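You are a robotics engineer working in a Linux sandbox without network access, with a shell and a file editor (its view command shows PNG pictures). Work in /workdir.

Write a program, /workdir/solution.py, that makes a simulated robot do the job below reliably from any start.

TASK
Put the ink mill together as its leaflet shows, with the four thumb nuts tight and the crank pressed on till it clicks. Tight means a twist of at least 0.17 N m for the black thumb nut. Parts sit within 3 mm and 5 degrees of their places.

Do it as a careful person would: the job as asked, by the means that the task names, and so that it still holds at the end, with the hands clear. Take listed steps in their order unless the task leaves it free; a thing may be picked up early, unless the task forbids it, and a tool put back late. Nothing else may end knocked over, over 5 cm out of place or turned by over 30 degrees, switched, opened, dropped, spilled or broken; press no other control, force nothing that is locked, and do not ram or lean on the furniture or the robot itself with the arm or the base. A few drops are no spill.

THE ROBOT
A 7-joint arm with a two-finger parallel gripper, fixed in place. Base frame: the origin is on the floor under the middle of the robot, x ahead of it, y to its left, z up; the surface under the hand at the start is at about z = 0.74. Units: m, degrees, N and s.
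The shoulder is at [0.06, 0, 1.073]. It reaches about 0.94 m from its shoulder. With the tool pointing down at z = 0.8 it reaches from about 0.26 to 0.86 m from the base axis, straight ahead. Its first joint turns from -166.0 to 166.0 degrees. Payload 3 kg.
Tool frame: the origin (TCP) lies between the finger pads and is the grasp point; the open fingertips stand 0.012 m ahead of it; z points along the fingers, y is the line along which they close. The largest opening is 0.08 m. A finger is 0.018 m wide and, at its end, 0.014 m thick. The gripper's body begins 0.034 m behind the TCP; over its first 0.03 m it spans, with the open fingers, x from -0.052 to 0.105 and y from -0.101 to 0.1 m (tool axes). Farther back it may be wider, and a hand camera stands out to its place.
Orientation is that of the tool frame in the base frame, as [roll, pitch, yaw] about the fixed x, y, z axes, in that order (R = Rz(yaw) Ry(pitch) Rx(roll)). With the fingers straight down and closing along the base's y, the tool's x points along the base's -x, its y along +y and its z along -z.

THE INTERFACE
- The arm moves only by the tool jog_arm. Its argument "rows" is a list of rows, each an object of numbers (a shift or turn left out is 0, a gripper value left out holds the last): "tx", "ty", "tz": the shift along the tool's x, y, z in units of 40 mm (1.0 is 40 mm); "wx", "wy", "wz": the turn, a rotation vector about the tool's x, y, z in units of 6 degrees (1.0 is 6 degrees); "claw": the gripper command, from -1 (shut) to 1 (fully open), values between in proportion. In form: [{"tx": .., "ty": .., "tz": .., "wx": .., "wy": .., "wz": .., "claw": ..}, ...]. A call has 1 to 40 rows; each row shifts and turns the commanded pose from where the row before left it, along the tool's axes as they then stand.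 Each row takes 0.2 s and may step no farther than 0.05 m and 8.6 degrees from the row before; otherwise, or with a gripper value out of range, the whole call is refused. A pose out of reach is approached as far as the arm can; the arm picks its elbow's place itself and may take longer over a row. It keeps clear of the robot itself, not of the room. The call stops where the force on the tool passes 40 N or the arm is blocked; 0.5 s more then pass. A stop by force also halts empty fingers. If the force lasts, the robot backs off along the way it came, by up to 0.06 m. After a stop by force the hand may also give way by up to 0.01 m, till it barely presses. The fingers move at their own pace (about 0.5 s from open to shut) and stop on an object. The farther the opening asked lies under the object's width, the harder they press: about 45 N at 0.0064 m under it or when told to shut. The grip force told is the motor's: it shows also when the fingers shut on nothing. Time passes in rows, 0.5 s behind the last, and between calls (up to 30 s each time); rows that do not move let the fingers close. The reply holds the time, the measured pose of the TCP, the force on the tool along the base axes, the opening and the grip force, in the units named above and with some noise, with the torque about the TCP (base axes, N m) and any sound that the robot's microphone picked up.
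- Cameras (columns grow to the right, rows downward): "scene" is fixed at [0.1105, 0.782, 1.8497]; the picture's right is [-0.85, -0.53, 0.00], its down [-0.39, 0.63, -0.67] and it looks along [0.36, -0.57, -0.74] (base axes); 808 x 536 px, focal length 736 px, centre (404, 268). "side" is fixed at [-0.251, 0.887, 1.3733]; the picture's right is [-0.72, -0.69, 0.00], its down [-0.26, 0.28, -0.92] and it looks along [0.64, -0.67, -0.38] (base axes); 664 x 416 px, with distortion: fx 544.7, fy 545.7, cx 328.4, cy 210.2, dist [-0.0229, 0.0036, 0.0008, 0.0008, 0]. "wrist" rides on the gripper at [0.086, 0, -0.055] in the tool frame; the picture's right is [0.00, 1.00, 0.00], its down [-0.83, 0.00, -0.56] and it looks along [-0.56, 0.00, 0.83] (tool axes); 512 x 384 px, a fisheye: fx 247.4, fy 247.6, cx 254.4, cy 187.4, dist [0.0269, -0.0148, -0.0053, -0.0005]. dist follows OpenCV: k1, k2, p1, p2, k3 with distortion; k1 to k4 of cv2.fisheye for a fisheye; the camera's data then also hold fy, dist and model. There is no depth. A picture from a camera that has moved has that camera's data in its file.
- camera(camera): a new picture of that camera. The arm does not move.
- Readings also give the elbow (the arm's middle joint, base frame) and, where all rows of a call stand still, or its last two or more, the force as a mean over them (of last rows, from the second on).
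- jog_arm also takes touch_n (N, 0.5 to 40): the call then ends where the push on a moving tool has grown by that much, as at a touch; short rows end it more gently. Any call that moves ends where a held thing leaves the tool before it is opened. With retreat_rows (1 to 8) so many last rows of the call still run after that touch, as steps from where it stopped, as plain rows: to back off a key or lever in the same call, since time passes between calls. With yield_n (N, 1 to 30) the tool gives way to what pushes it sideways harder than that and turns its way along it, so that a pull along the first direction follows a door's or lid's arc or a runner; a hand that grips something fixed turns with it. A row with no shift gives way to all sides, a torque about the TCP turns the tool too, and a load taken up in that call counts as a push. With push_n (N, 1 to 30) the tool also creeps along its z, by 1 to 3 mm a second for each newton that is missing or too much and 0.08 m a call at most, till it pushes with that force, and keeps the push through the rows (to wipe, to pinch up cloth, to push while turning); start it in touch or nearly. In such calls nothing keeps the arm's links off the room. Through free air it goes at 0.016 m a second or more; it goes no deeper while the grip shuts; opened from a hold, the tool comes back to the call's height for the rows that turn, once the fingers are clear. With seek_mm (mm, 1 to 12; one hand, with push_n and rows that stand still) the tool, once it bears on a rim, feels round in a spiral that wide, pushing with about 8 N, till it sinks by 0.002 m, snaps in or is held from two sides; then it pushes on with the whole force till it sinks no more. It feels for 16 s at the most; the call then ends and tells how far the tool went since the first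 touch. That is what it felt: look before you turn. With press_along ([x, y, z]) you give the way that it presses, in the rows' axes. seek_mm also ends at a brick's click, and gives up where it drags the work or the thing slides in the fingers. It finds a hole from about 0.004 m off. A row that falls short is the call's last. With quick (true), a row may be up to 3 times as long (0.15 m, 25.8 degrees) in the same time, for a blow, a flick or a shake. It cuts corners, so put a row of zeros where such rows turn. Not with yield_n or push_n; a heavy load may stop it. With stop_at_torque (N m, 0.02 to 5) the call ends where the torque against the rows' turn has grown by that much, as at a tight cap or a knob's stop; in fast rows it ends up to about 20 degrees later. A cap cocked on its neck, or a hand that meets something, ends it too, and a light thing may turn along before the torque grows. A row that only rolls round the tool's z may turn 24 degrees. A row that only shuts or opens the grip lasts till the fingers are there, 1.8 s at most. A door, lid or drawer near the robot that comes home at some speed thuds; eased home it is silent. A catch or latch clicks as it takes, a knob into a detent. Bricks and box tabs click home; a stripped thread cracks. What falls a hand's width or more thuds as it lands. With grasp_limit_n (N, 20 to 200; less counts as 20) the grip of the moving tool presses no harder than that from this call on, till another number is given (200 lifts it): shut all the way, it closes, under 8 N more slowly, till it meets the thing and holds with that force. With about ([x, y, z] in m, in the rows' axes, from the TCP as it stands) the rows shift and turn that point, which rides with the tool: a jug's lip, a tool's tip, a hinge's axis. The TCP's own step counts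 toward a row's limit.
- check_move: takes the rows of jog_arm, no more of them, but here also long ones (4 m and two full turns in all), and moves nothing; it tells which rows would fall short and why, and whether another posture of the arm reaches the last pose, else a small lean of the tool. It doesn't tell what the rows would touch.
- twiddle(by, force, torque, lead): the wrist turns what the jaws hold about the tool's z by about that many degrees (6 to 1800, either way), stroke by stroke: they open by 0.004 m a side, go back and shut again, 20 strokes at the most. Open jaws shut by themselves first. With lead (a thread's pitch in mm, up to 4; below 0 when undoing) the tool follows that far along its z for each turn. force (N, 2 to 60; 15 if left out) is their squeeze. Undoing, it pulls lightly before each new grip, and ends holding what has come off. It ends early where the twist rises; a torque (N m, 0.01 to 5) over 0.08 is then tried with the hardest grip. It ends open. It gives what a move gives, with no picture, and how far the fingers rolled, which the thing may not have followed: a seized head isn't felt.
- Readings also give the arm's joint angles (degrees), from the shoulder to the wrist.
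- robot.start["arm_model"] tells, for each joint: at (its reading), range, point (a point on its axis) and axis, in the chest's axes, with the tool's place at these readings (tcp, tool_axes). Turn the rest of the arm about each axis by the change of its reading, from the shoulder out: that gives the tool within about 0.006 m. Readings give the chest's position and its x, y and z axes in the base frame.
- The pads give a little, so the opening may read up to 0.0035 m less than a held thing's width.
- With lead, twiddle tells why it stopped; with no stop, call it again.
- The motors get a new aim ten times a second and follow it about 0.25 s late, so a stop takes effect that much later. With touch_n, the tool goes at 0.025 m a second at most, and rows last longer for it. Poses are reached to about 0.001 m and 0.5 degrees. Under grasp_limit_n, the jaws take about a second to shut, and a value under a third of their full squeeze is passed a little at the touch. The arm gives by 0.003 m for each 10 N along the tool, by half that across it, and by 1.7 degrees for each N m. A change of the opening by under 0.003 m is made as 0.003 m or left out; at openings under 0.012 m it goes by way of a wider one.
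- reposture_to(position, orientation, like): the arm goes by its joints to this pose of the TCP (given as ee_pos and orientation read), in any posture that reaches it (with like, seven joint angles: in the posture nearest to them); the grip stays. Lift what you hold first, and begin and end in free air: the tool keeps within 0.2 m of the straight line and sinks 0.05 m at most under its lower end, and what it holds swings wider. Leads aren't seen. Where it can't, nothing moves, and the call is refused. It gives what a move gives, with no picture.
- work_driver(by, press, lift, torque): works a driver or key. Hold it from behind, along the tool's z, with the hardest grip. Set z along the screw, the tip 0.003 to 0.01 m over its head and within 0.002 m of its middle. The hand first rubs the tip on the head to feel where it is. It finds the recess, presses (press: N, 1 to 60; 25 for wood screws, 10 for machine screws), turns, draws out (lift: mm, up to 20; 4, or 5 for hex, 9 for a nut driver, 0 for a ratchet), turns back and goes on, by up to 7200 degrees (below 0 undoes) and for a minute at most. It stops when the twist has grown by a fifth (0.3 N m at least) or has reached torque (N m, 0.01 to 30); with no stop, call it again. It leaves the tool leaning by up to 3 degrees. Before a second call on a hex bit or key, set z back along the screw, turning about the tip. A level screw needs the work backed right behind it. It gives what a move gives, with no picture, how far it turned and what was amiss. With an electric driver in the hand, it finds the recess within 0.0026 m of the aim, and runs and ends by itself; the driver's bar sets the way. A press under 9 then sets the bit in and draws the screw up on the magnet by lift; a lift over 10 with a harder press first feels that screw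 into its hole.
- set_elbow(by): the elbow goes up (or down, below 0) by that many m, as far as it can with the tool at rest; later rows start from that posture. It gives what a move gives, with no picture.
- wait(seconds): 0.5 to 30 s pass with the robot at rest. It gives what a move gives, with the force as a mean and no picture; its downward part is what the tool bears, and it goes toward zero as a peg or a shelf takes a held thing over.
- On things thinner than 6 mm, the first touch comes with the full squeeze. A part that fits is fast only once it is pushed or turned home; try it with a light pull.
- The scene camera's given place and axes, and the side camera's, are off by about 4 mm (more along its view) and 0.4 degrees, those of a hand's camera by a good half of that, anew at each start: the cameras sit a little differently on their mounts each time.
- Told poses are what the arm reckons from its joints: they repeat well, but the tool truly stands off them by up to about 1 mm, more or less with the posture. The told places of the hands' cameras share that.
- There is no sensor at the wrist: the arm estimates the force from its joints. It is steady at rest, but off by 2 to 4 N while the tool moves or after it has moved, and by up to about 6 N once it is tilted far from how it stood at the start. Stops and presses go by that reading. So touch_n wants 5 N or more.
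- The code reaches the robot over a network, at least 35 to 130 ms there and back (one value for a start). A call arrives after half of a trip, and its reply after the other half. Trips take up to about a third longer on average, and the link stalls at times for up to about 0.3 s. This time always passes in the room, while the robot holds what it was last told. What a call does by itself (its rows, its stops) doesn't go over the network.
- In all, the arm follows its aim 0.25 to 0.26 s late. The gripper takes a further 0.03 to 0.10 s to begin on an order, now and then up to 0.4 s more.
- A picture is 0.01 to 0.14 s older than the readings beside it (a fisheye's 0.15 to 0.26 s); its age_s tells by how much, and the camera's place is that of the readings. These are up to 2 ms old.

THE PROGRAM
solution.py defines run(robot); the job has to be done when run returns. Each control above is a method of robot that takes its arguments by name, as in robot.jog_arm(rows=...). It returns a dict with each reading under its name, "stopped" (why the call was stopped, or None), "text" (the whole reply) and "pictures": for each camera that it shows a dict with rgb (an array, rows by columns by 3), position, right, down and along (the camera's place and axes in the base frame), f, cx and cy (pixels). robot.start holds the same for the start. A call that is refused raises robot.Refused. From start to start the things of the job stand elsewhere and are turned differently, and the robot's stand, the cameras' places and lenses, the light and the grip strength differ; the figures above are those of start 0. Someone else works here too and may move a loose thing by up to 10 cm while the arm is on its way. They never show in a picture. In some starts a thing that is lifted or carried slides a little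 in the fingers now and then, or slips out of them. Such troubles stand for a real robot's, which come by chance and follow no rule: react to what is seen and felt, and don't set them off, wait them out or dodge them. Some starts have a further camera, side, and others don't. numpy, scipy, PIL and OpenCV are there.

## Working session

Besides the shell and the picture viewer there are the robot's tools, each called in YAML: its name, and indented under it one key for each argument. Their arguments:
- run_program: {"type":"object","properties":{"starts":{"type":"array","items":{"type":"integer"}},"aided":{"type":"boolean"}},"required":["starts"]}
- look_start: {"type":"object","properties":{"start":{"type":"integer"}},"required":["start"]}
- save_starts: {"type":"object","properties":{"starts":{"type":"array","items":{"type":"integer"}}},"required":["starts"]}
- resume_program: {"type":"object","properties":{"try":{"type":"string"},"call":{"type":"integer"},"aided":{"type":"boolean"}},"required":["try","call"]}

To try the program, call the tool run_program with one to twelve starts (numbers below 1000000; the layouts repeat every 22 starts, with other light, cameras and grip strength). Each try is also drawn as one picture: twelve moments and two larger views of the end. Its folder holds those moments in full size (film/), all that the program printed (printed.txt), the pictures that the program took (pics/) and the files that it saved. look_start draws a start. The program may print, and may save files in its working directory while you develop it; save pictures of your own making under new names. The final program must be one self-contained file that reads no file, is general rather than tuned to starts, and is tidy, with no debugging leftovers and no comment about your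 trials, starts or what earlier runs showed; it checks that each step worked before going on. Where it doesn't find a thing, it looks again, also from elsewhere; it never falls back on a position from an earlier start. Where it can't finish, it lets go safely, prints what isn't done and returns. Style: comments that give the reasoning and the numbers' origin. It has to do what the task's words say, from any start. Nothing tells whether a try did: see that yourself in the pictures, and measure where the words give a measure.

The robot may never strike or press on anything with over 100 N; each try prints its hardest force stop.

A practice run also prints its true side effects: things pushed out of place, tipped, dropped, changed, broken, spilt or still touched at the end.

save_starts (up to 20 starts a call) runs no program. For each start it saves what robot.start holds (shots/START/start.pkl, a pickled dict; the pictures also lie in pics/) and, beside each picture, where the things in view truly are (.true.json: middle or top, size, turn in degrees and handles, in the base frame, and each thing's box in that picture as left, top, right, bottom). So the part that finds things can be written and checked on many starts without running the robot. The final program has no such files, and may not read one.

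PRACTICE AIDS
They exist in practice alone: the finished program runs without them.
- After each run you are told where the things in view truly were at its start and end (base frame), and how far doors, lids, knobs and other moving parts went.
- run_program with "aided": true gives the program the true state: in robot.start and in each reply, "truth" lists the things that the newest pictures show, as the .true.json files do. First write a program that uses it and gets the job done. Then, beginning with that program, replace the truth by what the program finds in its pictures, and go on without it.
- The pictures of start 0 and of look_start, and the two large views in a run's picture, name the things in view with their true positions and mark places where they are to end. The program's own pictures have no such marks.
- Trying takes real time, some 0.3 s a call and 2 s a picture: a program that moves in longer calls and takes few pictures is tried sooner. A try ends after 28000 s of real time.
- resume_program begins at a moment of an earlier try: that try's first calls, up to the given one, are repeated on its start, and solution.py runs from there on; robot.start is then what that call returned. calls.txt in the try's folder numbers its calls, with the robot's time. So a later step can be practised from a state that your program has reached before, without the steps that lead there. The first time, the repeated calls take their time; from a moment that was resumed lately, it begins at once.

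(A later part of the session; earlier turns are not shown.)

```bash
cd /workdir/dev; cat p4_arm.py
```

```text
# ---------------------------------------------------------------- the arm

DOWN = pose(R=np.diag([-1.0, 1.0, -1.0]))  # fingers down, camera on the side of -x
FINGERTIP = 0.012
FLANGE_TO_TCP, WRIST_OFFSET = 0.21, 0.088  # from the arm model's joint axes
UPPER_ARM, FOREARM = 0.3266, 0.3928  # shoulder to elbow to wrist
LONGEST = 0.7145  # of the two together, with the elbow still bent the right way
TOUCH = 6  # N; the force reading is off by up to 4 N in motion


def posture(T):
    """The elbow and the wrist's centre, and the angles of joints 6 and 7, with the tool at T.

    This is the posture of longest reach: elbow up, wrist on the shoulder's side.
    """
    axis = T[:3, 2]
    top = T[:3, 3] - FLANGE_TO_TCP * axis
    toward = unit(SHOULDER - top - ((SHOULDER - top) @ axis) * axis)
    wrist = top + WRIST_OFFSET * toward
    reach = np.linalg.norm(wrist - SHOULDER)
    out = (wrist - SHOULDER) / reach
    along = min((UPPER_ARM ** 2 - FOREARM ** 2 + reach ** 2) / (2 * reach), UPPER_ARM)
    elbow = (SHOULDER + along * out
             + np.sqrt(UPPER_ARM ** 2 - along ** 2) * unit((axis @ out) * out - axis))
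    forearm = unit(wrist - elbow)
    bend = np.degrees(np.arctan2(-forearm @ toward, forearm @ axis))
    roll = np.degrees(np.arctan2(-toward @ T[:3, 1], toward @ T[:3, 0]))
    return elbow, wrist, bend, (roll + 225) % 360 - 225


def polar(T):
    """A pose as distance, bearing and height from the shoulder, lean (two numbers) and spin."""
    bearing = heading(T[:3, 3] - SHOULDER)
    R = (turn(EZ, -bearing) @ T)[:3, :3]
    lean = unit(np.cross(-EZ, R[:, 2])) * angle(-EZ, R[:, 2])
    spin = heading(-(Rotation.from_rotvec(-lean, degrees=True).apply(R[:, 0])))
    return np.array([np.linalg.norm((T[:3, 3] - SHOULDER)[:2]), bearing, T[2, 3], *lean[:2],
                     (spin + 135) % 360 - 135])


def from_polar(x):
    lean = pose(R=Rotation.from_rotvec((x[3], x[4], 0), degrees=True).as_matrix())
    return (shift(*SHOULDER[:2], x[2]) @ turn(EZ, x[1]) @ shift(x[0]) @ lean
            @ turn(EZ, x[5]) @ DOWN)


def straight(A, B, step, degrees=7.0):
    """Poses on the straight way from A (left out) to B."""
    distance, turned = gap(A, B)
    n = max(1, int(np.ceil(max(distance / step, turned / degrees))))
    x = numbers(inv(A) @ B)
    return [A @ motion(x * k / n) for k in range(1, n + 1)]


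def within_reach(T, slack=0.0):
    """Whether the arm gets there with room left in its elbow and its last two joints."""
    _, wrist, bend, roll = posture(T)
    return (0.21 - 10 * slack < np.linalg.norm(wrist - SHOULDER) < LONGEST + slack
            and -5 < bend < 160 and -192 - 5000 * slack < roll < 102 + 5000 * slack)


def raised(T, height):
    return shift(z=height) @ T


class Arm:
    """The robot's controls in terms of poses. `T` is the tool's measured pose."""

    def __init__(self, robot):
        self.robot = robot
        self.read(robot.start)

    def read(self, reply):
        self.T = pose(reply["ee_pos"],
                      Rotation.from_euler("xyz", reply["orientation"], degrees=True).as_matrix())
        self.force = np.array(reply["contact_force"])
        self.width, self.joints = reply["width"], np.array(reply["joint angles"])
        self.stopped, self.text = reply["stopped"], reply["text"]

    def follow(self, poses, opening=None, **options):
        """Moves through the poses, one a row. Tells whether it came to the last.

        Rows are counted from the measured pose, so the arm's lag never adds up.
        """
        rows = []
        for before, after in zip([self.T, *poses], poses):
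            x = numbers(inv(before) @ after)
            rows.append(dict(zip(("tx", "ty", "tz", "wx", "wy", "wz"),
                                 map(float, np.r_[x[:3] / 0.04, np.degrees(x[3:]) / 6]))))
        if opening is not None:
            rows[0]["claw"] = float(np.clip(opening / 0.04 - 1, -1, 1))
        for first in range(0, len(rows), 40):
            self.read(self.robot.jog_arm(rows=rows[first:first + 40], **options))
            if self.stopped or "out of reach" in self.text:
                return False
        return True

    def move(self, T, step=0.02, **options):
        """Goes straight to T and rests a moment, so that a picture would be a fresh one."""
        return self.follow([*straight(self.T, T, step), T], **options)

    def feel(self, T, step=0.004, touch=TOUCH):
        """Goes straight to T unless it touches something. Tells whether the way was free."""
        return self.follow(straight(self.T, T, step), touch_n=touch)

    def settle(self, T, tolerance=0.5 * MM, degrees=0.4):
        """Nudges the tool to T: the joints stick, so it goes in jumps of up to 1 mm."""
        for gain in (0.9, 0.7, 0.6, 0.5):
            miss = numbers(inv(self.T) @ T)
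            if np.linalg.norm(miss[:3]) < tolerance and np.degrees(np.linalg.norm(miss[3:])) < degrees:
                return
            self.move(self.T @ motion(gain * miss))

    def roll(self, degrees, step=20.0, **options):
        """Turns the tool about its own axis, clockwise as seen from behind it."""
        n = int(np.ceil(abs(degrees) / step))
        self.read(self.robot.jog_arm(rows=[{"wz": degrees / n / 6}] * n, **options))
        return not self.stopped

    def press(self, way, force, **options):
        """Pushes that way (base axes) for a second."""
        along = [float(a) for a in way @ self.T[:3, :3]]
        self.read(self.robot.jog_arm(rows=[{}] * 5, push_n=force, press_along=along, **options))

    def grip(self, opening):
        self.follow([self.T], opening=opening)
```

```bash
cd /workdir/dev; cat p5_plan.py
```

```text
# ---------------------------------------------------------------- planning

RELEASE = 3 * MM  # how far each finger backs off a seated part
TALLEST = 0.135  # the finished mill (115 mm) and some air
DETOUR = 5.0  # the cost of taking a part twice
SQUARE = [(0, 0)]
SKEWED = [(k * twist, j * tilt) for j in SIDES for k in SIDES for twist, tilt in (
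    (15, 12), (30, 12), (15, 24))] + [(k * a, 0) for k in SIDES for a in (15, 30)] + [
    (0, k * a) for k in SIDES for a in (8, 16, 24, 32)]


@dataclasses.dataclass(eq=False)
class Part:
    kind: Kind
    T: np.ndarray
    mark: float = 1.0
    fitted: bool = False  # it is in the mill, or isn't to be moved at all
    failed: list = dataclasses.field(default_factory=list)  # grips that were blocked


@dataclasses.dataclass(eq=False)
class Seat:
    """A part's place in the mill's axes, and how it goes in."""
    kind: Kind
    at: tuple  # mm
    entry: float  # mm before that place, where the narrow fit begins
    turns: tuple = (pose(), turn(EZ, 180))  # the turns of the part that are all the same
    way: tuple = (0, 0, -1)
    short: float = 0.0  # mm before that place, where the fingers have to let go
    tilt: float = 21.0  # the most that the tool may lean there

    def poses(self, frame):
        return [frame @ pose(np.array(self.at) * MM) @ R for R in self.turns]


@dataclasses.dataclass
class Plan:
    cost: float
    grip: np.ndarray  # the tool's pose at the part
    width: float
    opening: float
    in_hand: np.ndarray  # the part's pose in the tool's axes, once the jaws have squared it
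    goal: np.ndarray = None  # the part's pose afterwards
    final: bool = False  # the goal is the seat, not a better place on the table


def leaflet_steps():
    """The seats in the order of the leaflet."""
    rolls = tuple(turn(EY, a) for a in range(-40, 41, 10))
    return [
        Seat(DISH, (-PITCH, 0, BASE_TOP), 7, short=0.5),  # the fingers meet the ribs round it
        *[Seat(BLOCK, (x, k * WALL_Y, SLOT_FLOOR), WALL_TOP - SLOT_FLOOR)
          for k in SIDES for x in (PITCH, 0, -PITCH)],
        *[Seat(ROLLER, (x, 0, AXLE_Z), 14, rolls) for x in (PITCH, -PITCH)],
        Seat(DRIVE, (0, 0, AXLE_Z), 14, rolls),
        Seat(BAR, (0, -WALL_Y, WALL_TOP), STUD_TOP - WALL_TOP),
        Seat(BAR, (0, WALL_Y, WALL_TOP), STUD_TOP - WALL_TOP, short=10.5),  # a finger meets the gears
        *[Seat(NUT, (j * STUD_X, k * WALL_Y, BAR_TOP), STUD_TOP - BAR_TOP,
               tuple(turn(EZ, a) for a in range(0, 360, 30)), tilt=4)
          for j, k in ((-1, -1), (1, 1), (1, -1), (-1, 1))],
        Seat(HOPPER, (PITCH / 2, 0, BAR_TOP), 10),
        Seat(GUARD, (0, GUARD_Y, BASE_TOP), 20, (pose(),), short=10),
        Seat(CRANK, (0, -68, AXLE_Z), 15, (turn(EY, 90), turn(EY, -90)), way=(0, 1, 0)),
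    ]


class Bench:
    """What is known to stand on the table, and the ways of the hand between it."""

    def __init__(self, frame, leaflet):
        self.frame = Part(FRAME, frame, fitted=True)
        self.parts = [self.frame, Part(LEAFLET, leaflet, fitted=True)]
        # Cells of 1 cm that may hold something unknown, such as the neighbour's
        # things. A cell is struck out once the table has been seen through it.
        cells = np.mgrid[-0.7:0.7:0.01, -0.7:0.7:0.01, 0.008:0.13:0.01].reshape(3, -1).T
        cells = apply(frame, cells)
        self.cells = cells[np.linalg.norm(cells[:, :2] - SHOULDER[:2], axis=1) < 1.0]
        self.doubted = np.zeros(len(self.cells), bool)  # it was seen, and not clear
        self.excused = np.zeros(len(self.cells), bool)  # it was seen against a known thing

    def cover(self, but=None):
        return [(p.kind.shape, p.T) for p in self.parts if p is not but]

    def loose(self, kind=None):
        return [p for p in self.parts if not p.fitted and kind in (None, p.kind)]

    def carve(self, view):
        grid = np.mgrid[0:view.size[0]:4, 0:view.size[1]:4].T
        known = covered(view, view.on_level(grid.reshape(-1, 2), TABLE_Z), self.cover(), 5 * MM)
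        known = cv2.resize(np.float32(known).reshape(grid.shape[:2]), tuple(view.size)) > 0
        clear = cv2.erode(np.uint8(colour_maps(view)["table"]), np.ones((2, 2), np.uint8)) > 0
        pixels = view.project(self.cells)
        seen = view.inside(pixels) & shows(view, "open", pixels)
        u, v = np.clip(np.rint(pixels).astype(int), 0, view.size - 1).T
        keep = ~(seen & clear[v, u] & ~known[v, u])
        self.cells, self.doubted = self.cells[keep], (self.doubted | seen)[keep]
        self.excused = (self.excused | seen & known[v, u])[keep]

    def room(self, T, opening, but=None):
        """How far the hand at T keeps from the table and from the known things."""
        hand, back = hand_shape(round(opening, 3)), inv(T)
        elbow, wrist = posture(T)[:2]
        low = apply(T, hand.corners)[:, 2] - TABLE_Z
        # The fingertips have to come near the table; the rest should keep off it.
        least = min(low[hand.corners[:, 2] < 0].min() - 3 * MM, wrist[2] - TABLE_Z - 0.075)
        for part in self.parts:
            middle = apply(part.T, part.kind.middle)
            if part is but or np.linalg.norm(middle - T[:3, 3]) > part.kind.radius + 0.35:
                continue
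            points = part.kind.points[::4 if part.kind is LEAFLET else 1]
            points = apply(part.T, points)
            points = points[points[:, 2] > TABLE_Z + low.min() - 0.015]
            if len(points):
                way = unit(elbow - wrist)
                off = points - wrist - np.outer(np.maximum((points - wrist) @ way, 0), way)
                away = min(-hand.depth(apply(back, points)).max(),
                           np.sqrt((off * off).sum(1).min()) - 0.075)  # the forearm's radius
                least = min(least, away - (8 * MM if part.kind is LEAFLET else 0))
        return least

    def cost(self, T, opening, but=None, least=1.5 * MM):
        """What speaks against having the hand at T; infinite where it can't be there."""
        if not within_reach(T) or (room := self.room(T, opening, but)) < least:
            return np.inf
        cells = self.cells[self.doubted & ~self.excused]
        cells = cells[np.abs(cells - T[:3, 3]).max(1) < 0.2]
        hits = np.sum(hand_shape(round(opening, 3)).depth(apply(inv(T), cells)) > -3 * MM)
        return 0.15 * max(0, 10 - room / MM) + 0.7 * np.log1p(hits) + 0.5 * (not within_reach(T, -0.002))

    def grip(self, part, hold, T):
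        """The grip on a hold with the tool turned as in T, or None."""
        at, axis, width = hold
        at, line, y = apply(part.T, at), part.T[:3, :3] @ axis, T[:3, 1]
        line = line * np.sign(line @ y)
        squared = pose(at) @ turn(cross(line, y), angle(line, y)) @ pose(-at) @ part.T
        T = pose(at, T[:3, :3])
        # A leaning fingertip reaches lower with its corner, so the hand stays higher.
        T[2, 3] += FINGERTIP * (-T[2, 2] - 1) + 0.009 * abs(T[2, 0]) if abs(y[2]) < 0.01 else 0
        if not within_reach(raised(T, 0.01)) or any(alike(T, B, 0.015, 15) for B in part.failed):
            return None
        skin = apply(inv(T) @ part.T, part.kind.skin)
        between = skin[(np.abs(skin[:, 0]) < 0.01) & (skin[:, 2] < FINGERTIP)
                       & (np.abs(skin[:, 1]) < width / 2 + 0.012), 1]
        needed = width if angle(line, y) < 1 else 2 * np.abs(between).max(initial=width / 2)
        for play in (7 * MM, 4 * MM, 2.5 * MM):
            opening = round(min(max(needed + 2 * play, 0.013), 0.08), 3)
            hand = hand_shape(opening)
            low = apply(T, hand.corners[hand.corners[:, 2] > 0])[:, 2].min()
            grip = T @ shift(z=max(TABLE_Z + 2 * MM - low, 0) / T[2, 2])
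            skin = apply(inv(grip) @ part.T, part.kind.skin)
            facing = part.kind.normals @ (y @ part.T[:3, :3])
            on_pad = (np.abs(skin[:, 0]) < 0.009) & (skin[:, 2] < FINGERTIP - min(3 * MM, width))
            if not (np.any(on_pad & (facing > 0.6)) and np.any(on_pad & (facing < -0.6))):
                continue
            if width > 3 * MM and hand.depth(apply(inv(grip) @ part.T, part.kind.points)).max() > -MM:
                continue
            cost = self.cost(grip, opening, part) + 0.1 * (7 - play / MM)
            if cost < np.inf:
                if abs(y[2]) < 0.1 < angle(line, y) and any(
                        overlap(part.kind, squared, *other, 0) for other in self.cover(part)):
                    return None
                return Plan(cost + 0.03 * angle(T[:3, 2], -EZ) + 0.1 * angle(line, y),
                            grip, width, opening, inv(grip) @ squared)
        return None

    def grips(self, part, skews):
        """The ways to take a part where it lies.

        The hand may always lean about the line of closing. With a skew that
        line is also turned or tilted, and the part gives way as the jaws shut.
        """
        found = []
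        for rank, hold in enumerate(part.kind.holds):
            line = part.T[:3, :3] @ hold[1]
            if abs(line[2]) > 0.35:
                continue
            for side, (twist, tilt), lean in itertools.product(SIDES, skews, range(-50, 51, 10)):
                if twist and np.allclose(hold[0][:2], 0) and part.kind in (NUT, HOPPER):
                    continue  # round things have holds all round
                y = apply(turn(EZ, twist), unit(side * line * (1, 1, 0)))
                T = turn(y, lean) @ pose(R=np.array([cross(y, -EZ), y, -EZ]).T) @ turn(EX, tilt)
                if plan := self.grip(part, hold, T):
                    plan.cost += 0.3 * (rank > 0 and part.kind.period > 0)
                    found.append(plan)
        return found

    def direct(self, part, seat, grips):
        """The best grip that also suits the seat, or None."""
        best, way = None, self.frame.T[:3, :3] @ seat.way
        for plan, goal in itertools.product(grips, seat.poses(self.frame.T)):
            T = pose(-seat.short * MM * way) @ goal @ inv(plan.in_hand)
            lean = angle(T[:3, 2], -EZ)
            if lean > seat.tilt or plan.width < 0.01 or (best and plan.cost + 0.06 * lean >= best.cost):
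                continue
            if seat.kind is NUT and abs(polar(T)[5]) > 31:
                continue  # the camera on the robot's side leaves the hand most room to turn
            cost = plan.cost + 0.06 * lean + max(
                self.cost(pose(-back * MM * way) @ T, plan.width + 2 * RELEASE, part, 0.5 * MM)
                for back in (0, seat.entry + 10))
            if cost < (best.cost if best else np.inf):
                best = dataclasses.replace(plan, cost=cost, goal=goal, final=True)
        return best

    def free_spots(self, part):
        """Places on bare table at a handy distance, the roomiest first."""
        bearing = heading(self.frame.T[:3, 3] - SHOULDER)
        spots = np.array([from_polar((r, bearing + a, TABLE_Z, 0, 0, 0))[:3, 3]
                          for r in np.arange(0.40, 0.73, 0.02) for a in range(-30, 31, 2)])
        taken = [apply(p.T, p.kind.points[::5]) for p in self.parts if p is not part]
        taken = np.concatenate([*taken, self.cells[self.cells[:, 2] < TABLE_Z + 0.01]])
        free = cKDTree(taken[:, :2]).query(spots[:, :2])[0] - part.kind.radius
        # The hand reaches 0.11 m sideways, from 4 cm up.
        roomy = cKDTree(taken[taken[:, 2] > TABLE_Z + 0.04, :2]).query(spots[:, :2])[0] - 0.08
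        merit = (np.minimum(np.minimum(free, roomy), 0.05)
                 - 0.03 * np.linalg.norm(spots - part.T[:3, 3], axis=1))
        return [spots[k] for k in np.argsort(-merit) if free[k] > 0.01][:24:6]

    def aside(self, part, grips):
        """The best way to put a part down on a free spot, upright or nearer to it; or None."""
        best = None
        for spot, plan in itertools.product(self.free_spots(part), grips):
            held, y = plan.grip @ plan.in_hand, plan.grip[:3, 1]
            up = max((held[:3, :3] @ rest[2, :3] for rest in part.kind.rests[:part.kind.usual]),
                     key=lambda u: u[2])
            if abs(up @ y) > 0.6 or (best and plan.cost >= best.cost):
                continue
            if angle(up, EZ) > 120:  # it takes two quarter turns
                up = unit(cross(up, y)) * np.sign(cross(up, y) @ plan.grip[:3, 2] + 1e-9) * -1
            upright = turn(cross(up, EZ), angle(up, EZ)) @ held
            for yaw in range(0, 360, 30):
                goal = turn(EZ, yaw) @ upright
                goal[:2, 3] += (spot - apply(goal, part.kind.middle))[:2]
                goal[2, 3] += TABLE_Z - apply(goal, part.kind.shape.corners)[:, 2].min()
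                T = goal @ inv(plan.in_hand)
                cost = plan.cost + 0.002 * gap(T, plan.grip)[1] + 0.01 * angle(T[:3, 2], -EZ)
                low = apply(T, hand_shape(plan.opening).corners)[:, 2].min()
                if low > TABLE_Z - 2 * MM and (not best or cost < best.cost):
                    cost += self.cost(T, plan.opening, part)
                    if cost < (best.cost if best else np.inf):
                        best = dataclasses.replace(plan, cost=cost, goal=goal, final=False)
        return best

    def plan(self, part, seat, grips=None, skews=(SQUARE, SKEWED), near=None):
        """Straight to the seat if that is handy, else first to a better place on the table.

        Grips `near` the given one are preferred, so that the hand doesn't waver.
        """
        for skew in skews:
            found = grips or self.grips(part, skew)
            for plan in found:
                plan.cost += near is not None and not alike(plan.grip, near, 0.015, 12)
            found.sort(key=lambda plan: plan.cost)
            direct = self.direct(part, seat, found) if seat else None
            if direct and direct.cost < found[0].cost + DETOUR:
                return direct
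            aside = self.aside(part, found) if found else None
            handy = aside is None or np.linalg.norm(part.T[:2, 3] - aside.goal[:2, 3]) < 0.06
            if direct or aside:
                return direct if direct and handy else aside
        return None

    def route(self, A, B, opening, load=None, but=None):
        """Rows from A to B: up, across in an arc round the robot, down. `load` is held, in the tool's axes."""
        hang = max(FINGERTIP, *(np.max(T[2, 3] - apply(T, load)[:, 2]) for T in (A, B))
                   ) if load is not None else FINGERTIP
        a, b = polar(A), polar(B)
        tries = [(0, 0)] if alike(A, B, 0.03, 20) else []
        tries += [(TABLE_Z + TALLEST + hang + more, pull)
                  for more in (0, 0.06) for pull in (0, 0.06, 0.12, 0.2)]
        best = None
        for height, pull in tries:
            stops = [a, b]
            if height:
                tops = [np.r_[x[:2], max(height, min(a[2], b[2])), x[3:]] for x in (a, b)]
                inner = [np.r_[max(x[0] - pull, min(x[0], 0.4)), x[1:]] for x in tops]
                stops = [a, tops[0], *inner, tops[1], b]
            poses = []
            for x, y in zip(stops, stops[1:]):
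                change = np.abs(y - x)
                far = np.linalg.norm([change[0], max(x[0], y[0]) * np.radians(change[1]), change[2]])
                turned = abs(y[1] + y[5] - x[1] - x[5]) + np.hypot(*change[3:5]) + 0.8 * change[1]
                n = int(np.ceil(max(far / 0.035, turned / 7.5) - 0.01))
                poses += [from_polar(x + (y - x) * (k + 1) / n) for k in range(n)]
            room = min([0.012] + [self.room(T, opening, but) if within_reach(T, 0.002) else -1
                                  for T in poses[:-1] if T[2, 3] > height - MM])
            if load is not None:
                room = min([room] + [-LEAFLET.shape.depth(apply(inv(self.parts[1].T) @ T, load)).max()
                                     for T in poses[:-1] if T[2, 3] > height - MM])
            if not best or room > best[0]:
                best = room, poses
            if room >= 0.012:
                break
        return [*best[1], B] if best[0] > 0 else None
```

```bash
cd /workdir/dev; cat p6_job.py; cat x_dev.py build.py
```

```text
# ---------------------------------------------------------------- the job

HOVER = 0.055  # over a grip: the fingertips clear the part and the camera is near it
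LIKELY = 0.33
TIGHT = 0.28
LEAD = 1.0 * MM
AS_TAKEN = (1.5 * MM, 0.5 * MM, 1 * MM, 0.005, 0.005, 0.01)
SLID = (5 * MM, 1 * MM, 5 * MM, 0.03, 0.2, 0.03)  # the pads fix all but three freedoms
NEARLY_THERE = (2 * MM, 2 * MM, 1.5 * MM, 0.003, 0.003, 0.005)  # the arm's own errors


class Trouble(Exception):
    """A step didn't work."""


class Job:
    def __init__(self, robot):
        self.robot, self.arm = robot, Arm(robot)
        self.camera = inv(self.arm.T) @ View(robot.start["pictures"]["wrist"]).told
        self.mount, self.bench = pose(), None
        self.held = self.in_hand = None  # the part in the jaws and its pose in the tool's axes

    # ------------------------------------------------------------ looking and going

    def view(self, picture):
        view = View(picture, self.mount)
        view.tool = view.told @ inv(self.camera)
        view.cover = [(hand_shape(round(self.arm.width, 3), False), view.tool)]
        return view

    def look(self):
        return self.view(self.robot.camera(camera="wrist")["pictures"]["wrist"])

    def look_from_afar(self):
        return View(self.robot.camera(camera="scene")["pictures"]["scene"])

    def go(self, T, opening=None):
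        load = None if self.held is None else apply(self.in_hand, self.held.kind.shape.corners)
        poses = self.bench.route(self.arm.T, T, max(self.arm.width, opening or 0), load, self.held)
        if poses is None:
            raise Trouble("there is no free way for the hand")
        if not self.arm.follow(poses, opening):
            raise Trouble("the arm was stopped on its way")

    def locate(self):
        """Finds the frame, calibrates the hand's camera on it and then finds the parts."""
        pictures = self.robot.start["pictures"]
        scene = View(pictures["scene"])
        found = detect([FRAME], [scene], []) or detect([FRAME], [self.view(pictures["wrist"])], [])
        frame = found[0][2]
        self.bench = Bench(frame, find_leaflet(scene, frame))
        r, bearing = polar(frame @ DOWN)[:2]
        round_it = []
        for spin in (-90, 0, 90, 180):
            self.go(from_polar((r, bearing, TABLE_Z + 0.15, 0, 0, spin)), 0.08)
            round_it.append(self.robot.camera(camera="wrist")["pictures"]["wrist"])
        self.mount, frame, support = calibrate(
            round_it, frame, lambda v: [(hand_shape(0.08, False), v.told @ inv(self.camera))])
        note("calibrated", numbers(self.mount), support)  #DEV
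        self.bench.frame.T = frame
        views = [self.view(p) for p in round_it] + self.survey()
        self.take_stock(views)
        self.bench.carve(scene)

    def survey(self):
        """Pictures of the whole work area, from 0.21 m up."""
        views = []
        for x, y in ((0, 0), (0, 1), (-1, 1), (-1, 0), (-1, -1), (0, -1)):
            stop = polar(self.bench.frame.T @ shift(0.25 * x - 0.02, 0.27 * y, 0.21) @ DOWN)
            self.go(from_polar(np.r_[np.clip(stop[0], 0.32, 0.77), stop[1:]]), 0.08)
            views.append(self.look())
        return views

    def take_stock(self, views, odd_rests=False):
        """Strikes out loose parts that are gone from their places and looks for those that lack."""
        bench = self.bench
        for part in bench.loose():
            sights = [part.kind.likeness(v, part.T, bench.cover(part)) for v in views
                      if np.linalg.norm(v.eye - part.T[:3, 3]) < 0.35]
            shares = [share for share, seen in sights if seen > 0.6]
            if part is not self.held and shares and max(shares) < 0.25:
                note("gone", part.kind.name, shares, apply(inv(bench.frame.T), part.T[:3, 3]))  #DEV
                bench.parts.remove(part)
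        lacking = [kind for kind, n in WANTED.items()
                   if sum(p.kind is kind and p.mark > LIKELY for p in bench.parts) < n]
        for mark, kind, T in detect(lacking, views, bench.cover(), odd_rests):
            note("found", kind.name, mark, apply(inv(bench.frame.T), T[:3, 3]))  #DEV
            if mark > LIKELY:
                bench.parts.append(Part(kind, T, mark))
        for view in views:
            bench.carve(view)

    def search(self, kind):
        """Looks for a part that isn't where it was: from higher up, then all over the table."""
        here = polar(self.arm.T)
        self.go(from_polar((min(here[0], 0.72), here[1], TABLE_Z + 0.2, 0, 0, 0)), 0.08)
        known = self.bench.loose(kind)
        self.take_stock([self.look()])
        if set(self.bench.loose(kind)) <= set(known):
            self.take_stock(self.survey(), odd_rests=True)

    # ------------------------------------------------------------ taking a part

    def choose(self, seat):
        """The loose part that goes into the seat most easily."""
        bench, kind = self.bench, seat.kind
        if not bench.loose(kind):
            self.search(kind)
        left = WANTED[kind] - sum(p.kind is kind and p.fitted for p in bench.parts)
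        loose = sorted(bench.loose(kind), key=lambda p: -p.mark)[:left]
        if not loose:
            raise Trouble("none is to be seen")
        plans = [(plan, p) for p in loose if (plan := bench.plan(p, seat, skews=[SQUARE]))]
        plans = plans or [(plan, p) for p in loose if (plan := bench.plan(p, seat))]
        if not plans:
            raise Trouble("the hand can't get at it")
        return min(plans, key=lambda found: found[0].cost + DETOUR * (not found[0].final))

    def approach(self, part, seat, plan):
        """Hovers over the part and looks, till the planned grip is right under the hand."""
        for _ in range(4):
            hover = raised(plan.grip, HOVER)
            self.go(hover, plan.opening)
            view, before = self.look(), part.T
            # Parallel edges can catch a fit, so it also starts a little nearer and farther.
            ahead = 2.5 * MM * unit((before[:3, 3] - view.eye) * (1, 1, 0))
            cover = self.bench.cover(part)
            T, mark = examine(part.kind, [view], before, cover, (14, 8, 4, 2))
            T, mark = max((examine(part.kind, [view], pose(k * ahead) @ T, cover, (3, 2, 2))
                           for k in (0, -1, 1)), key=lambda found: found[1])
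            note("close look", part.kind.name, mark, numbers(inv(before) @ T))  #DEV
            sketch("near", view, [(part.kind.shape, T)], cover)  #DEV
            if mark < LIKELY:
                self.bench.parts.remove(part)
                self.search(part.kind)
                raise Trouble("it isn't where it was")
            part.T, part.mark = T, mark
            self.take_stock([view])
            plan = self.bench.plan(part, seat, near=plan.grip)
            if plan is None:
                raise Trouble("the hand can't get at it")
            if np.linalg.norm((plan.grip - hover)[:2, 3]) < 0.012 and gap(plan.grip, hover)[1] < 12:
                return plan
        raise Trouble("it can't be made out")

    def take(self, part, plan):
        arm = self.arm
        note("take", plan.cost, plan.final, plan.width, plan.opening, polar(plan.grip), "skew", gap(plan.grip @ plan.in_hand, part.T)[1])  #DEV
        arm.move(raised(plan.grip, HOVER - 0.01), opening=plan.opening)
        if not arm.feel(plan.grip, 0.005) and arm.T[2, 3] > plan.grip[2, 3] + 3 * MM:
            arm.move(raised(plan.grip, HOVER))
            part.failed.append(plan.grip)
            raise Trouble("the fingers were blocked")
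        arm.grip(0)
        note("gripped", arm.width, numbers(inv(plan.grip) @ arm.T))  #DEV
        if not -4 * MM < arm.width - plan.width < max(3 * MM, plan.opening - plan.width - 6 * MM) or arm.width < MM:
            arm.grip(plan.opening)
            arm.move(raised(plan.grip, HOVER))
            raise Trouble("the fingers missed it")
        self.held, self.in_hand = part, inv(arm.T) @ plan.grip @ plan.in_hand
        self.in_hand[1, 3] = plan.in_hand[1, 3]  # the jaws have centred it
        self.hold_width = arm.width
        arm.move(raised(arm.T, 0.04), 0.012)
        self.check_hold(self.look())

    def check_hold(self, view):
        """Measures how the part sits in the jaws, and gives its pose."""
        kind, cover = self.held.kind, self.bench.cover(self.held)
        before = view.tool @ self.in_hand

        def tried(start, spread, reaches):
            T, support = fit(kind.shape, [view], start, spread, reaches, cover, view.tool)
            return support * min(1, 1.4 * kind.likeness(view, T, cover)[0]), T

        mark, T = tried(before, AS_TAKEN, (4, 3, 2))
        other, slid = tried(before, SLID, (12, 8, 5, 3, 2))
        note("in hand", self.arm.width, mark, numbers(inv(view.tool) @ T @ inv(self.in_hand)), other, numbers(inv(view.tool) @ slid @ inv(self.in_hand)))  #DEV
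        if other > mark + 0.12:
            mark, T = other, slid
        sketch("held", view, [(kind.shape, T)], cover)  #DEV
        if self.arm.width < self.hold_width - 6 * MM:
            self.bench.parts.remove(self.held)
            self.held = None
            raise Trouble("it slipped out of the fingers")
        self.held.T, self.in_hand = T, inv(view.tool) @ T
        return T

    def frame_in(self, view):
        """The frame's pose as this picture has it, which takes in the arm's own errors here."""
        bench = self.bench
        T, support = fit(FRAME.shape, [view], bench.frame.T, NEARLY_THERE, (5, 3, 2),
                         bench.cover(bench.frame), pose(view.tool[:3, 3]))
        note("frame", support, numbers(inv(bench.frame.T) @ T))  #DEV
        return T if support > 0.4 else bench.frame.T

    def let_go(self, opening):
        self.held.T = self.arm.T @ self.in_hand
        self.arm.grip(opening)
        self.held = None
        self.arm.move(raised(self.arm.T, 0.045), 0.01)

    # ------------------------------------------------------------ putting it down

    def put_aside(self, plan):
        self.go(raised(plan.goal @ inv(self.in_hand), 0.02))
        self.check_hold(self.look())
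        down = plan.goal @ inv(self.in_hand)
        self.arm.move(raised(down, 0.012))
        self.arm.feel(raised(down, -0.004), 0.003)
        self.held.failed.clear()
        self.let_go(plan.opening)

    def put_in(self, seat, plan):
        part, bench, arm = self.held, self.bench, self.arm
        way = bench.frame.T[:3, :3] @ seat.way
        in_mill = inv(bench.frame.T) @ plan.goal

        def before(T, mm):
            return pose(-mm * MM * way) @ T

        self.go(before(plan.goal @ inv(self.in_hand), seat.entry + 8))
        for _ in range(3):
            view = self.look()
            part.T = view.tool @ self.in_hand
            self.check_hold(view)
            frame = self.frame_in(view)
            home = frame @ in_mill @ inv(self.in_hand)
            if alike(before(home, seat.entry + 8), arm.T, 3 * MM, 2):
                break
            arm.move(before(home, seat.entry + 8))
        arm.move(before(home, seat.entry + 2.5), 0.004)
        arm.settle(before(home, seat.entry + 2.5))
        note("settled", numbers(inv(before(home, seat.entry + 2.5)) @ arm.T))  #DEV
        arm.feel(before(home, seat.short or -2), 0.003)
        left = way @ (home - arm.T)[:3, 3] / MM - seat.short
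        note("felt", left, numbers(inv(home) @ arm.T), arm.force)  #DEV
        if left > 2:
            arm.press(way, 25 if part.kind is CRANK else 8, seek_mm=3)
            left = way @ (home - arm.T)[:3, 3] / MM - seat.short
            note("sought", left, numbers(inv(home) @ arm.T), arm.force)  #DEV
        if part.kind is NUT:
            self.screw(frame @ in_mill, plan.width + 2 * RELEASE)
        self.let_go(plan.width + 2 * RELEASE)
        part.T = plan.goal
        view = self.look()
        frame = self.frame_in(view)
        T, support = fit(part.kind.shape, [view], frame @ in_mill, (1 * MM,) * 2 + (3 * MM,) + (0.03,) * 3, (5, 3, 2), bench.cover(part))
        note("seated", support, part.kind.likeness(view, T, bench.cover(part)), numbers(inv(frame @ in_mill) @ T))  #DEV
        sketch("in", view, [(part.kind.shape, T)], bench.cover(part))  #DEV
        part.fitted = True

    def screw(self, place, opening):
        """Runs the nut that is held on its stud down and tightens it, stroke by stroke."""
        arm, nut = self.arm, self.held
        nut.T, height = place, arm.T[2, 3]

        def over(spin, z):
            return from_polar((*polar(place @ DOWN)[:2], z, 0, 0, spin))

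        def free(spin):
            return self.bench.room(over(spin, height - 0.007), opening, nut) > 1.5 * MM

        first = max(itertools.takewhile(free, range(0, 171, 10)), default=20)
        last = min(itertools.takewhile(free, range(0, -91, -10)), default=-20)
        turned = 0
        while turned < 10 * 360:
            spin = polar(arm.T)[5]
            loose = arm.roll(max(spin - last, 10), stop_at_torque=0.15)
            turned += spin - polar(arm.T)[5]
            note("stroke", first, last, turned, loose, arm.force)  #DEV
            arm.grip(opening)
            if not loose:
                arm.roll(-min(60, first - polar(arm.T)[5] + 1))
                arm.grip(0)
                spin = polar(arm.T)[5]
                loose = arm.roll(60, 2, stop_at_torque=TIGHT)
                turned += spin - polar(arm.T)[5]
                note("tightened", spin - polar(arm.T)[5], turned, loose, arm.force)  #DEV
                if not loose:
                    return
                arm.grip(opening)
            arm.roll(polar(arm.T)[5] - first)
            # The hand follows the thread in steps, half a stroke ahead of the nut.
            arm.move(over(first, height - min(turned + (first - last) / 2, 7 * 360) / 360 * LEAD))
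            arm.grip(0)
        raise Trouble("it doesn't come tight")

    def tell_sides(self, guard):
        """From above both sides of the guard look the same; only one has the recess for the gears."""
        stops = []
        for side, away in itertools.product(SIDES, (0.05, 0.02, 0.08)):
            stop = polar(guard.T @ turn(EZ, 90 * side) @ shift(-away, 0, 0.125) @ DOWN)
            for pull in (0, 0.04, 0.08, 0.12):
                T = from_polar(stop - (pull, 0, 0, 0, 0, 0))
                stops.append((self.bench.cost(T, 0.08, least=0.01) + 20 * pull, T))
        self.go(min(stops, key=lambda stop: stop[0])[1], 0.08)
        view, cover = self.look(), self.bench.cover(guard)
        found = [examine(GUARD, [view], guard.T @ turn(EZ, a), cover, (14, 8, 4, 2, 2)) for a in (0, 180)]
        note("guard sides", [f[1] for f in found])  #DEV
        for f in found: sketch("side%d" % (100 * f[1]), view, [(GUARD.shape, f[0])], cover)  #DEV
        guard.T = max(found, key=lambda f: f[1])[0]

    def fill(self, seat):
        for _ in range(6):
            try:
                if seat.kind is GUARD and self.bench.loose(GUARD):
                    self.tell_sides(self.bench.loose(GUARD)[0])
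                plan, part = self.choose(seat)
                plan = self.approach(part, seat, plan)
                self.take(part, plan)
                plan = self.bench.plan(part, seat, [dataclasses.replace(plan, cost=0, in_hand=self.in_hand)])
                if plan.final:
                    return self.put_in(seat, plan)
                self.put_aside(plan)
            except Trouble as trouble:
                note("TROUBLE", trouble)  #DEV
                if self.held:
                    raise
        raise Trouble("gave up")


def run(robot):
    robot = Logged(robot)  #DEV
    job = Job(robot)
    first = restore(job)  #DEV
    if first is None:  #DEV
        job.locate()
    for n, seat in enumerate(leaflet_steps()):
        if n < (first or 0):  #DEV
            continue  #DEV
        store(job, n)  #DEV
        try:
            job.fill(seat)
        except Trouble as trouble:
            print("Not done:", seat.kind.name, trouble)
            return


import pickle,time,os,sys
np.set_printoptions(precision=2,suppress=True,linewidth=170)
_S=dict(calls=0,pic=0,f=None)
def _w(s):
    if _S['f'] is None: _S['f']=open('log.txt','w')
    _S['f'].write(s+'\n'); _S['f'].flush()
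def _fmt(a):
    if isinstance(a,np.ndarray) and a.shape==(6,) and abs(a).max()<3.2: return '['+' '.join(f'{x:.1f}' for x in a[:3]*1000)+' | '+' '.join(f'{x:.1f}' for x in np.degrees(a[3:]))+']'
    if isinstance(a,np.ndarray): return '['+' '.join(f'{x:.3g}' for x in a.ravel())+']'
    if isinstance(a,(float,np.floating)): return f'{a:.3g}'
    if isinstance(a,(tuple,list)): return '('+' '.join(map(_fmt,a))+')'
    return str(a)
def note(*a): _w('# '+' '.join(map(_fmt,a)))
def sketch(tag,v,items,cover=()):
    sc=2; im=np.clip(cv2.resize(v.rgb,None,fx=sc,fy=sc,interpolation=cv2.INTER_CUBIC)*1.3,0,255).astype(np.uint8)
    for k,(sh,T) in enumerate(items):
        e=Edges(v,sh,T,2,[*v.cover,*cover,*items[:k]])
        if not len(e.points): continue
        for p,m,s in zip((v.project(apply(T,e.points))+0.5)*sc-0.5,e.misses(T),e.strength):
            cv2.circle(im,(int(p[0]*16),int(p[1]*16)),8,(0,255,255) if abs(m)<1 and s>6 else (255,0,0),-1,cv2.LINE_AA,4)
    name=f"s{_S['calls']:03d}{tag}"
    cv2.imwrite(name+'.jpg',im[...,::-1]); _w('# picture '+name)
class Logged:
    def __init__(s,r): s.r=r; s.start=r.start; s.Refused=r.Refused
    def __getattr__(s,n):
        def f(**k):
            rep=getattr(s.r,n)(**k); _S['calls']+=1
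            kk={a:(len(b) if a=='rows' else b) for a,b in k.items()}
            if n=='camera':
                _w(f"{_S['calls']} camera"); pickle.dump(rep['pictures'][k['camera']],open(f"c{_S['calls']:03d}.pkl",'wb'))
            elif 'ee_pos' in rep:
                extra=[l for l in rep['text'].split('\n') if l.split(':')[0] not in ('t','ee_pos','orientation','contact_force','wrist_torque','width','finger_force','joint angles','elbow','chest position','chest axes',"joints allow a turn about the tool's z of")]
                _w(f"{_S['calls']} {n} {_fmt(list(kk.items()))} t={rep['t']} p={rep['ee_pos']} F={rep['contact_force']} M={rep['wrist_torque']} w={rep['width']} g={rep['finger_force']} q={[round(x) for x in rep['joint angles']]} {' / '.join(extra)}")
            else: _w(f"{_S['calls']} {n} {rep['text']}")
            return rep
        return f
_K={k.name:k for k in [*WANTED,FRAME,LEAFLET]}
class _P(pickle.Pickler):
    def persistent_id(s,o): return o.name if isinstance(o,Kind) else None
class _U(pickle.Unpickler):
    def persistent_load(s,n): return _K[n]
def store(job,n):
    b=job.bench; note('======== step',n,'call',_S['calls'],'cpu',time.process_time())
    d={k:v for k,v in vars(job).items() if k not in('robot','arm','bench','seats')}
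    bb={k:v for k,v in vars(b).items() if k not in('parts','frame')}
    _P(open(f'state{n}.pkl','wb')).dump((n,_S['calls'],d,bb,[vars(p) for p in b.parts]))
def load_state(job,path):
    n,calls,d,bb,parts=_U(open(path,'rb')).load()
    vars(job).update(d); job.bench=b=Bench.__new__(Bench); vars(b).update(bb); b.parts=[Part(**p) for p in parts]; b.frame=b.parts[0]
    return n,calls
def restore(job):
    if job.robot.start['t']<0.5 or not RESUME: return None
    n,_S['calls']=load_state(job,RESUME)
    return n
import sys,re
parts=['p1_geom.py','p2_shapes.py','p3_find.py','p4_arm.py','p5_plan.py','p6_job.py']
s=''.join(open('/workdir/dev/'+f).read() for f in parts)
if sys.argv[1:]==['final']:
    s=''.join(l for l in s.splitlines(True) if not l.rstrip().endswith('#DEV'))
else:
    resume=f'/workdir/runs/{sys.argv[1]}/state{sys.argv[2]}.pkl' if sys.argv[1:] else None
    s+=open('/workdir/dev/x_dev.py').read()+f'RESUME={resume!r}\n'
    if resume:
        s=s.replace('View(robot.start["pictures"]["wrist"]).told','pose()')
        ns={}; exec(s,ns); print('resume at call',ns['_U'](open(resume,'rb')).load()[1])
open('/workdir/solution.py','w').write(s); compile(s,'solution.py','exec')
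```

```bash
cd /workdir; cat dev/off.py dev/t12.py dev/mont.py; ls runs; ls runs/011_start2 | head -30; grep -n "step 18" -A 40 runs/011_start2/log.txt | cut -c1-420
```

```text
import json,pickle,time,sys,glob,os
exec(''.join(open(f'/workdir/dev/{f}').read() for f in ('p1_geom.py','p2_shapes.py','p3_find.py','p4_arm.py','p5_plan.py','p6_job.py','x_dev.py')))
def note(*a): print('#',*map(_fmt,a))
def sketch(*a): pass
def grid(ims,cols):
    ims=list(ims)
    while len(ims)%cols: ims.append(np.zeros_like(ims[0]))
    return np.vstack([np.hstack(ims[i:i+cols]) for i in range(0,len(ims),cols)])
def show(ims,cols,name='a'): cv2.imwrite(f'/workdir/pics/{name}.png',grid(ims,cols)[...,::-1])
def rundir(r): return glob.glob(f'/workdir/runs/{r}*')[0]
def job_at(r,n):
    j=Job.__new__(Job); load_state(j,f'{rundir(r)}/state{n}.pkl'); return j
def pic(r,c,j=None,width=None):
    j=j or job_at(r,0)
    if width is None:
        width=0.08
        for l in open(rundir(r)+'/log.txt'):
            if l[0].isdigit() and int(l.split()[0])<c and ' w=' in l: width=float(l.split(' w=')[1].split()[0])
    j.arm=type('A',(),dict(width=width))
    return j.view(pickle.load(open(f'{rundir(r)}/c{c:03d}.pkl','rb')))
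def ortho(v,T,hx,hy,s=0.2,gain=1.8,tick=10):
    """plane z=0 of T; picture right=+x, up=+y; mm"""
    g=np.mgrid[-hx:hx:s,hy:-hy:-s].T; P=apply(T,np.dstack([g,0*g[...,0]])*MM)
    im=np.clip(v.sample(v.project(P),v.rgb.astype(np.float32))*gain,0,255).astype(np.uint8).copy()
    for i in range(-int(hx/tick),int(hx/tick)+1):
        u=int(round((hx+i*tick)/s)); cv2.putText(im,str(i*tick),(u-8,10),0,0.33,(255,255,0),1)
        for j in range(-int(hy/tick),int(hy/tick)+1):
            w=int(round((hy-j*tick)/s)); cv2.circle(im,(u,w),1,(255,0,255) if i and j else (255,255,0),-1)
            if i==0: cv2.putText(im,str(j*tick),(0,w+3),0,0.33,(255,255,0),1)
    return im
def close(v,at,half,n=450,gain=1.5,items=(),cover=()):
    c=v.project(np.array(at)); r=half*v.focal[0]/np.linalg.norm(at-v.eye); k=n/2/r
    M=np.array([[k,0,n/2-k*c[0]],[0,k,n/2-k*c[1]]]); im=np.clip(cv2.warpAffine(v.rgb,M,(n,n),flags=cv2.INTER_CUBIC)*float(gain),0,255).astype(np.uint8)
    for sh,T in items:
        e=Edges(v,sh,T,2,[*v.cover,*cover])
        if not len(e.points): continue
        for p,m,s in zip(v.project(apply(T,e.points))*k+M[:,2],e.misses(T),e.strength):
            cv2.circle(im,(int(p[0]*16),int(p[1]*16)),10,(0,255,255) if abs(m)<1 and s>6 else (255,0,0),-1,cv2.LINE_AA,4)
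    return im
KN=dict(dish=DISH,block=BLOCK,white=ROLLER,grey=DRIVE,bar=BAR,nut=NUT,hopper=HOPPER,guard=GUARD)
def truth(i):
    seen={}
    for c in ['scene','wrist','side']:
        for t in json.load(open(f'/workdir/shots/{i}/pics/000_{c}.true.json'))['things']: seen[tuple(t['centre'])]=t
    out=[]
    for t in seen.values():
        k=t['name'].split()[-1]; x,y,z=t['centre']; a=t['yaw']
        if k=='roller':
            k=t['name'].split()[0]
            if k=='white': T=shift(x,y,.7637)@turn(EZ,a+180)@shift(0,-0.0065,0)
            else: T=shift(x,y,.7637)@turn(EZ,a)@shift(0,0.001,0)
        else: T=shift(x,y,.74)@turn(EZ,a+90)
        out.append((KN[k],T))
    return out
from off import *
import off
frames=pickle.load(open('frames.pkl','rb'))
for i in map(int,sys.argv[1:]):
    st=pickle.load(open(f'../shots/{i}/start.pkl','rb')); v=View(st['pictures']['scene']); F=frames[i]; t0=time.time()
    B=Bench(F,find_leaflet(v,F)); B.parts+=[Part(k,T) for k,T in truth(i)]; B.carve(v); B.cells=B.cells[:1]; B.doubted=B.doubted[:1]&False; B.excused=B.doubted
    o=[]
    for seat in leaflet_steps():
        c=[p for p in B.parts if p.kind is seat.kind and not p.fitted]
        if not c:
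            B.parts.append(Part(seat.kind,seat.poses(F)[0],fitted=True)); continue
        p=min(c,key=lambda p:polar(p.T)[0]); s=f'{seat.kind.name[:3]}{polar(p.T)[0]:.2f}'
        for n in range(3):
            pl=B.plan(p,seat)
            if not pl: s+=f' NONE!{len(B.grips(p))}@{apply(inv(F),p.T[:3,3])[:2]}'; break
            s+=f"{'' if pl.final else '>'}({angle(pl.grip[:3,2],-EZ):.0f},{pl.cost:.1f}{'' if gap(pl.grip@pl.in_hand,p.T)[1]<1 else ',SKEW%d'%gap(pl.grip@pl.in_hand,p.T)[1]})"
            T2=pl.goal@inv(pl.in_hand)
            if B.route(raised(pl.grip,0.06),raised(T2,0.04),pl.width,apply(inv(pl.grip)@p.T,p.kind.shape.corners),p) is None: s+='NOROUTE'
            p.T=pl.goal
            if pl.final: break
        p.T=seat.poses(F)[0]; p.fitted=True; o.append(s)
    print(i,round(time.time()-t0),*[x for x in o if 'NO' in x or 'SKEW' in x or x.count('>')>1])
import sys,cv2,glob,numpy as np
run=glob.glob(f'/workdir/runs/{sys.argv[1]}*')[0]; cols=int(sys.argv[2]); ims=[]
crop=None
for n in sys.argv[3:]:
    if ',' in n: crop=[float(x) for x in n.split(',')]; continue
    im=cv2.imread(sorted(glob.glob(f'{run}/{n}*'))[0])
    if crop:
        x,y,w,h=map(int,crop[:4]); im=im[y:y+h,x:x+w]
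        if len(crop)>4: im=cv2.resize(im,None,fx=crop[4],fy=crop[4],interpolation=cv2.INTER_AREA if crop[4]<1 else cv2.INTER_CUBIC)
    cv2.putText(im,n,(4,16),0,0.55,(0,255,255),1); ims.append(im)
while len(ims)%cols: ims.append(np.zeros_like(ims[0]))
cv2.imwrite('/workdir/pics/a.png',np.vstack([np.hstack(ims[i:i+cols]) for i in range(0,len(ims),cols)]))
002_start0
003_start0
004_start3
005_start3
006_start1
006_start10
006_start2
006_start4
006_start5
006_start6
007_start2
008_start2
009_start2
010_start2
011_start2
011_start3
011_start4
011_start9
c002.pkl
c004.pkl
c006.pkl
c008.pkl
c010.pkl
c012.pkl
c014.pkl
c016.pkl
c018.pkl
c020.pkl
c022.pkl
c027.pkl
c029.pkl
c038.pkl
c040.pkl
c045.pkl
c047.pkl
c053.pkl
c055.pkl
c060.pkl
c062.pkl
c069.pkl
c071.pkl
c076.pkl
c078.pkl
c087.pkl
c089.pkl
c094.pkl
c096.pkl
c103.pkl
976:# ======== step 18 call 600 cpu 65.5
977-601 jog_arm ((rows 17)) t=1094.0 p=[0.4371, 0.1143, 0.8104] F=[-0.1, -0.2, 2.4] M=[0.04, -0.18, 0.2] w=0.0292 g=0.1 q=[5, 11, 11, 152, -25, 25, -33] 
978-602 camera
979-# close look crank 0.681 [-0.0 1.1 0.4 | -1.0 0.0 0.0]
980-# picture s602near
981-# take 1.34 True 0.0146 0.029 [0.394 16.7 0.755 -8.2 5.72 55.1] skew 1.35e-15
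982-603 jog_arm ((rows 2)) t=1095.3 p=[0.4377, 0.114, 0.8008] F=[-1.4, -1.7, 2.3] M=[0.26, -0.29, 0.03] w=0.0292 g=0.0 q=[5, 13, 10, 151, -27, 24, -32] 
983-604 jog_arm ((rows 10) (touch_n 6)) t=1097.9 p=[0.4368, 0.1135, 0.7551] F=[0.3, -0.8, 1.4] M=[0.19, -0.16, 0.1] w=0.0292 g=0.1 q=[9, 22, 5, 148, -34, 19, -24] 
984-605 jog_arm ((rows 1)) t=1098.8 p=[0.4371, 0.1136, 0.7552] F=[0.3, -0.3, 1.3] M=[0.16, -0.22, 0.09] w=0.0136 g=43.0 q=[9, 22, 5, 148, -34, 19, -24] mean force: [0.28, -0.36, 1.37]
985-# gripped 0.0136 [0.1 0.5 0.2 | -0.3 0.3 0.1]
986-606 jog_arm ((rows 5)) t=1100.4 p=[0.4365, 0.1129, 0.7945] F=[0.0, -1.8, 0.6] M=[0.22, -0.21, 0.05] w=0.0136 g=42.4 q=[6, 14, 10, 151, -28, 24, -30] 
987-607 camera
988-# in hand 0.0136 0.501 [-0.4 -0.1 1.1 | 0.1 -0.0 -0.8] 0.582 [-1.1 0.3 2.5 | 2.3 1.3 0.1]
989-# picture s607held
990-608 jog_arm ((rows 34)) t=1107.9 p=[0.7065, -0.0386, 0.8103] F=[1.3, -1.0, -0.4] M=[0.17, 0.23, 0.22] w=0.0136 g=43.5 q=[-3, 38, -2, 104, 18, 39, 72] 
991-609 camera
992-# in hand 0.0136 0.654 [-0.4 -0.1 1.2 | 0.2 -0.1 -0.5] 0.654 [-0.9 -0.2 1.6 | 0.8 -0.4 0.1]
993-# picture s609held
994-# frame 0.71 [0.1 0.2 -0.1 | -0.0 -0.0 0.1]
995-610 jog_arm ((rows 3)) t=1109.2 p=[0.7067, -0.0316, 0.8106] F=[1.2, -0.1, -0.1] M=[0.19, 0.12, 0.22] w=0.0136 g=42.6 q=[-2, 38, -2, 104, 19, 40, 73] 
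996-611 jog_arm ((rows 2)) t=1110.2 p=[0.7067, -0.0317, 0.8105] F=[1.4, -0.5, -0.3] M=[0.19, 0.11, 0.2] w=0.0136 g=42.9 q=[-3, 38, -2, 104, 18, 40, 73] 
997-# settled [0.3 -0.2 -0.2 | 0.1 0.1 -0.1]
998-612 jog_arm ((rows 7) (touch_n 6)) t=1111.5 p=[0.7072, -0.0283, 0.8101] F=[0.1, -1.4, 1.0] M=[0.11, -0.11, 0.12] w=0.0136 g=43.0 q=[-2, 38, -2, 103, 18, 40, 73] stopped in row 4: the force on the tool changed by as much as was asked; the commanded pose now lies on the row's line, as far along as the tool got
999-# felt 13.9 [-13.7 0.6 -2.4 | 0.0 0.0 -0.3] [0.1 -1.4 1]
1000-613 jog_arm ((rows 5) (push_n 25) (press_along (0.983 -0.0175 0.181)) (seek_mm 3)) t=1120.9 p=[0.7102, -0.0107, 0.8077] F=[-0.4, -0.6, 2.3] M=[-0.21, 0.09, 0.05] w=0.0136 g=43.1 q=[0, 38, -3, 105, 15, 36, 71] mean force: [1.47, -11.13, 0.62] / the tool went since the first touch: [0.0025, 0.0175, -0.0023] / stopped in row 5: it sank and bears again, or is held from two sides; the commanded pose is now the measur
1001-# sought -3.74 [3.3 3.2 3.2 | -1.2 -3.3 -7.4] [-0.4 -0.6 2.3]
1002-614 jog_arm ((rows 1)) t=1122.2 p=[0.7104, -0.0103, 0.8077] F=[-0.2, 0.7, 2.5] M=[-0.2, 0.1, 0.09] w=0.0207 g=0.2 q=[1, 38, -3, 105, 15, 36, 71] mean force: [-0.49, -0.05, 2.33]
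1003-615 jog_arm ((rows 6)) t=1123.9 p=[0.7099, -0.01, 0.8532] F=[0.6, 1.9, 2.0] M=[-0.11, 0.15, 0.05] w=0.0207 g=0.1 q=[1, 33, -3, 106, 14, 40, 72] 
1004-616 camera
1005-# frame 0.796 [0.1 -0.2 -0.1 | -0.1 -0.0 -0.0]
1006-# seated 0.0816 (0.511 0.667) [-0.7 0.3 -0.4 | -0.4 -0.1 0.1]
1007-# picture s616in
```

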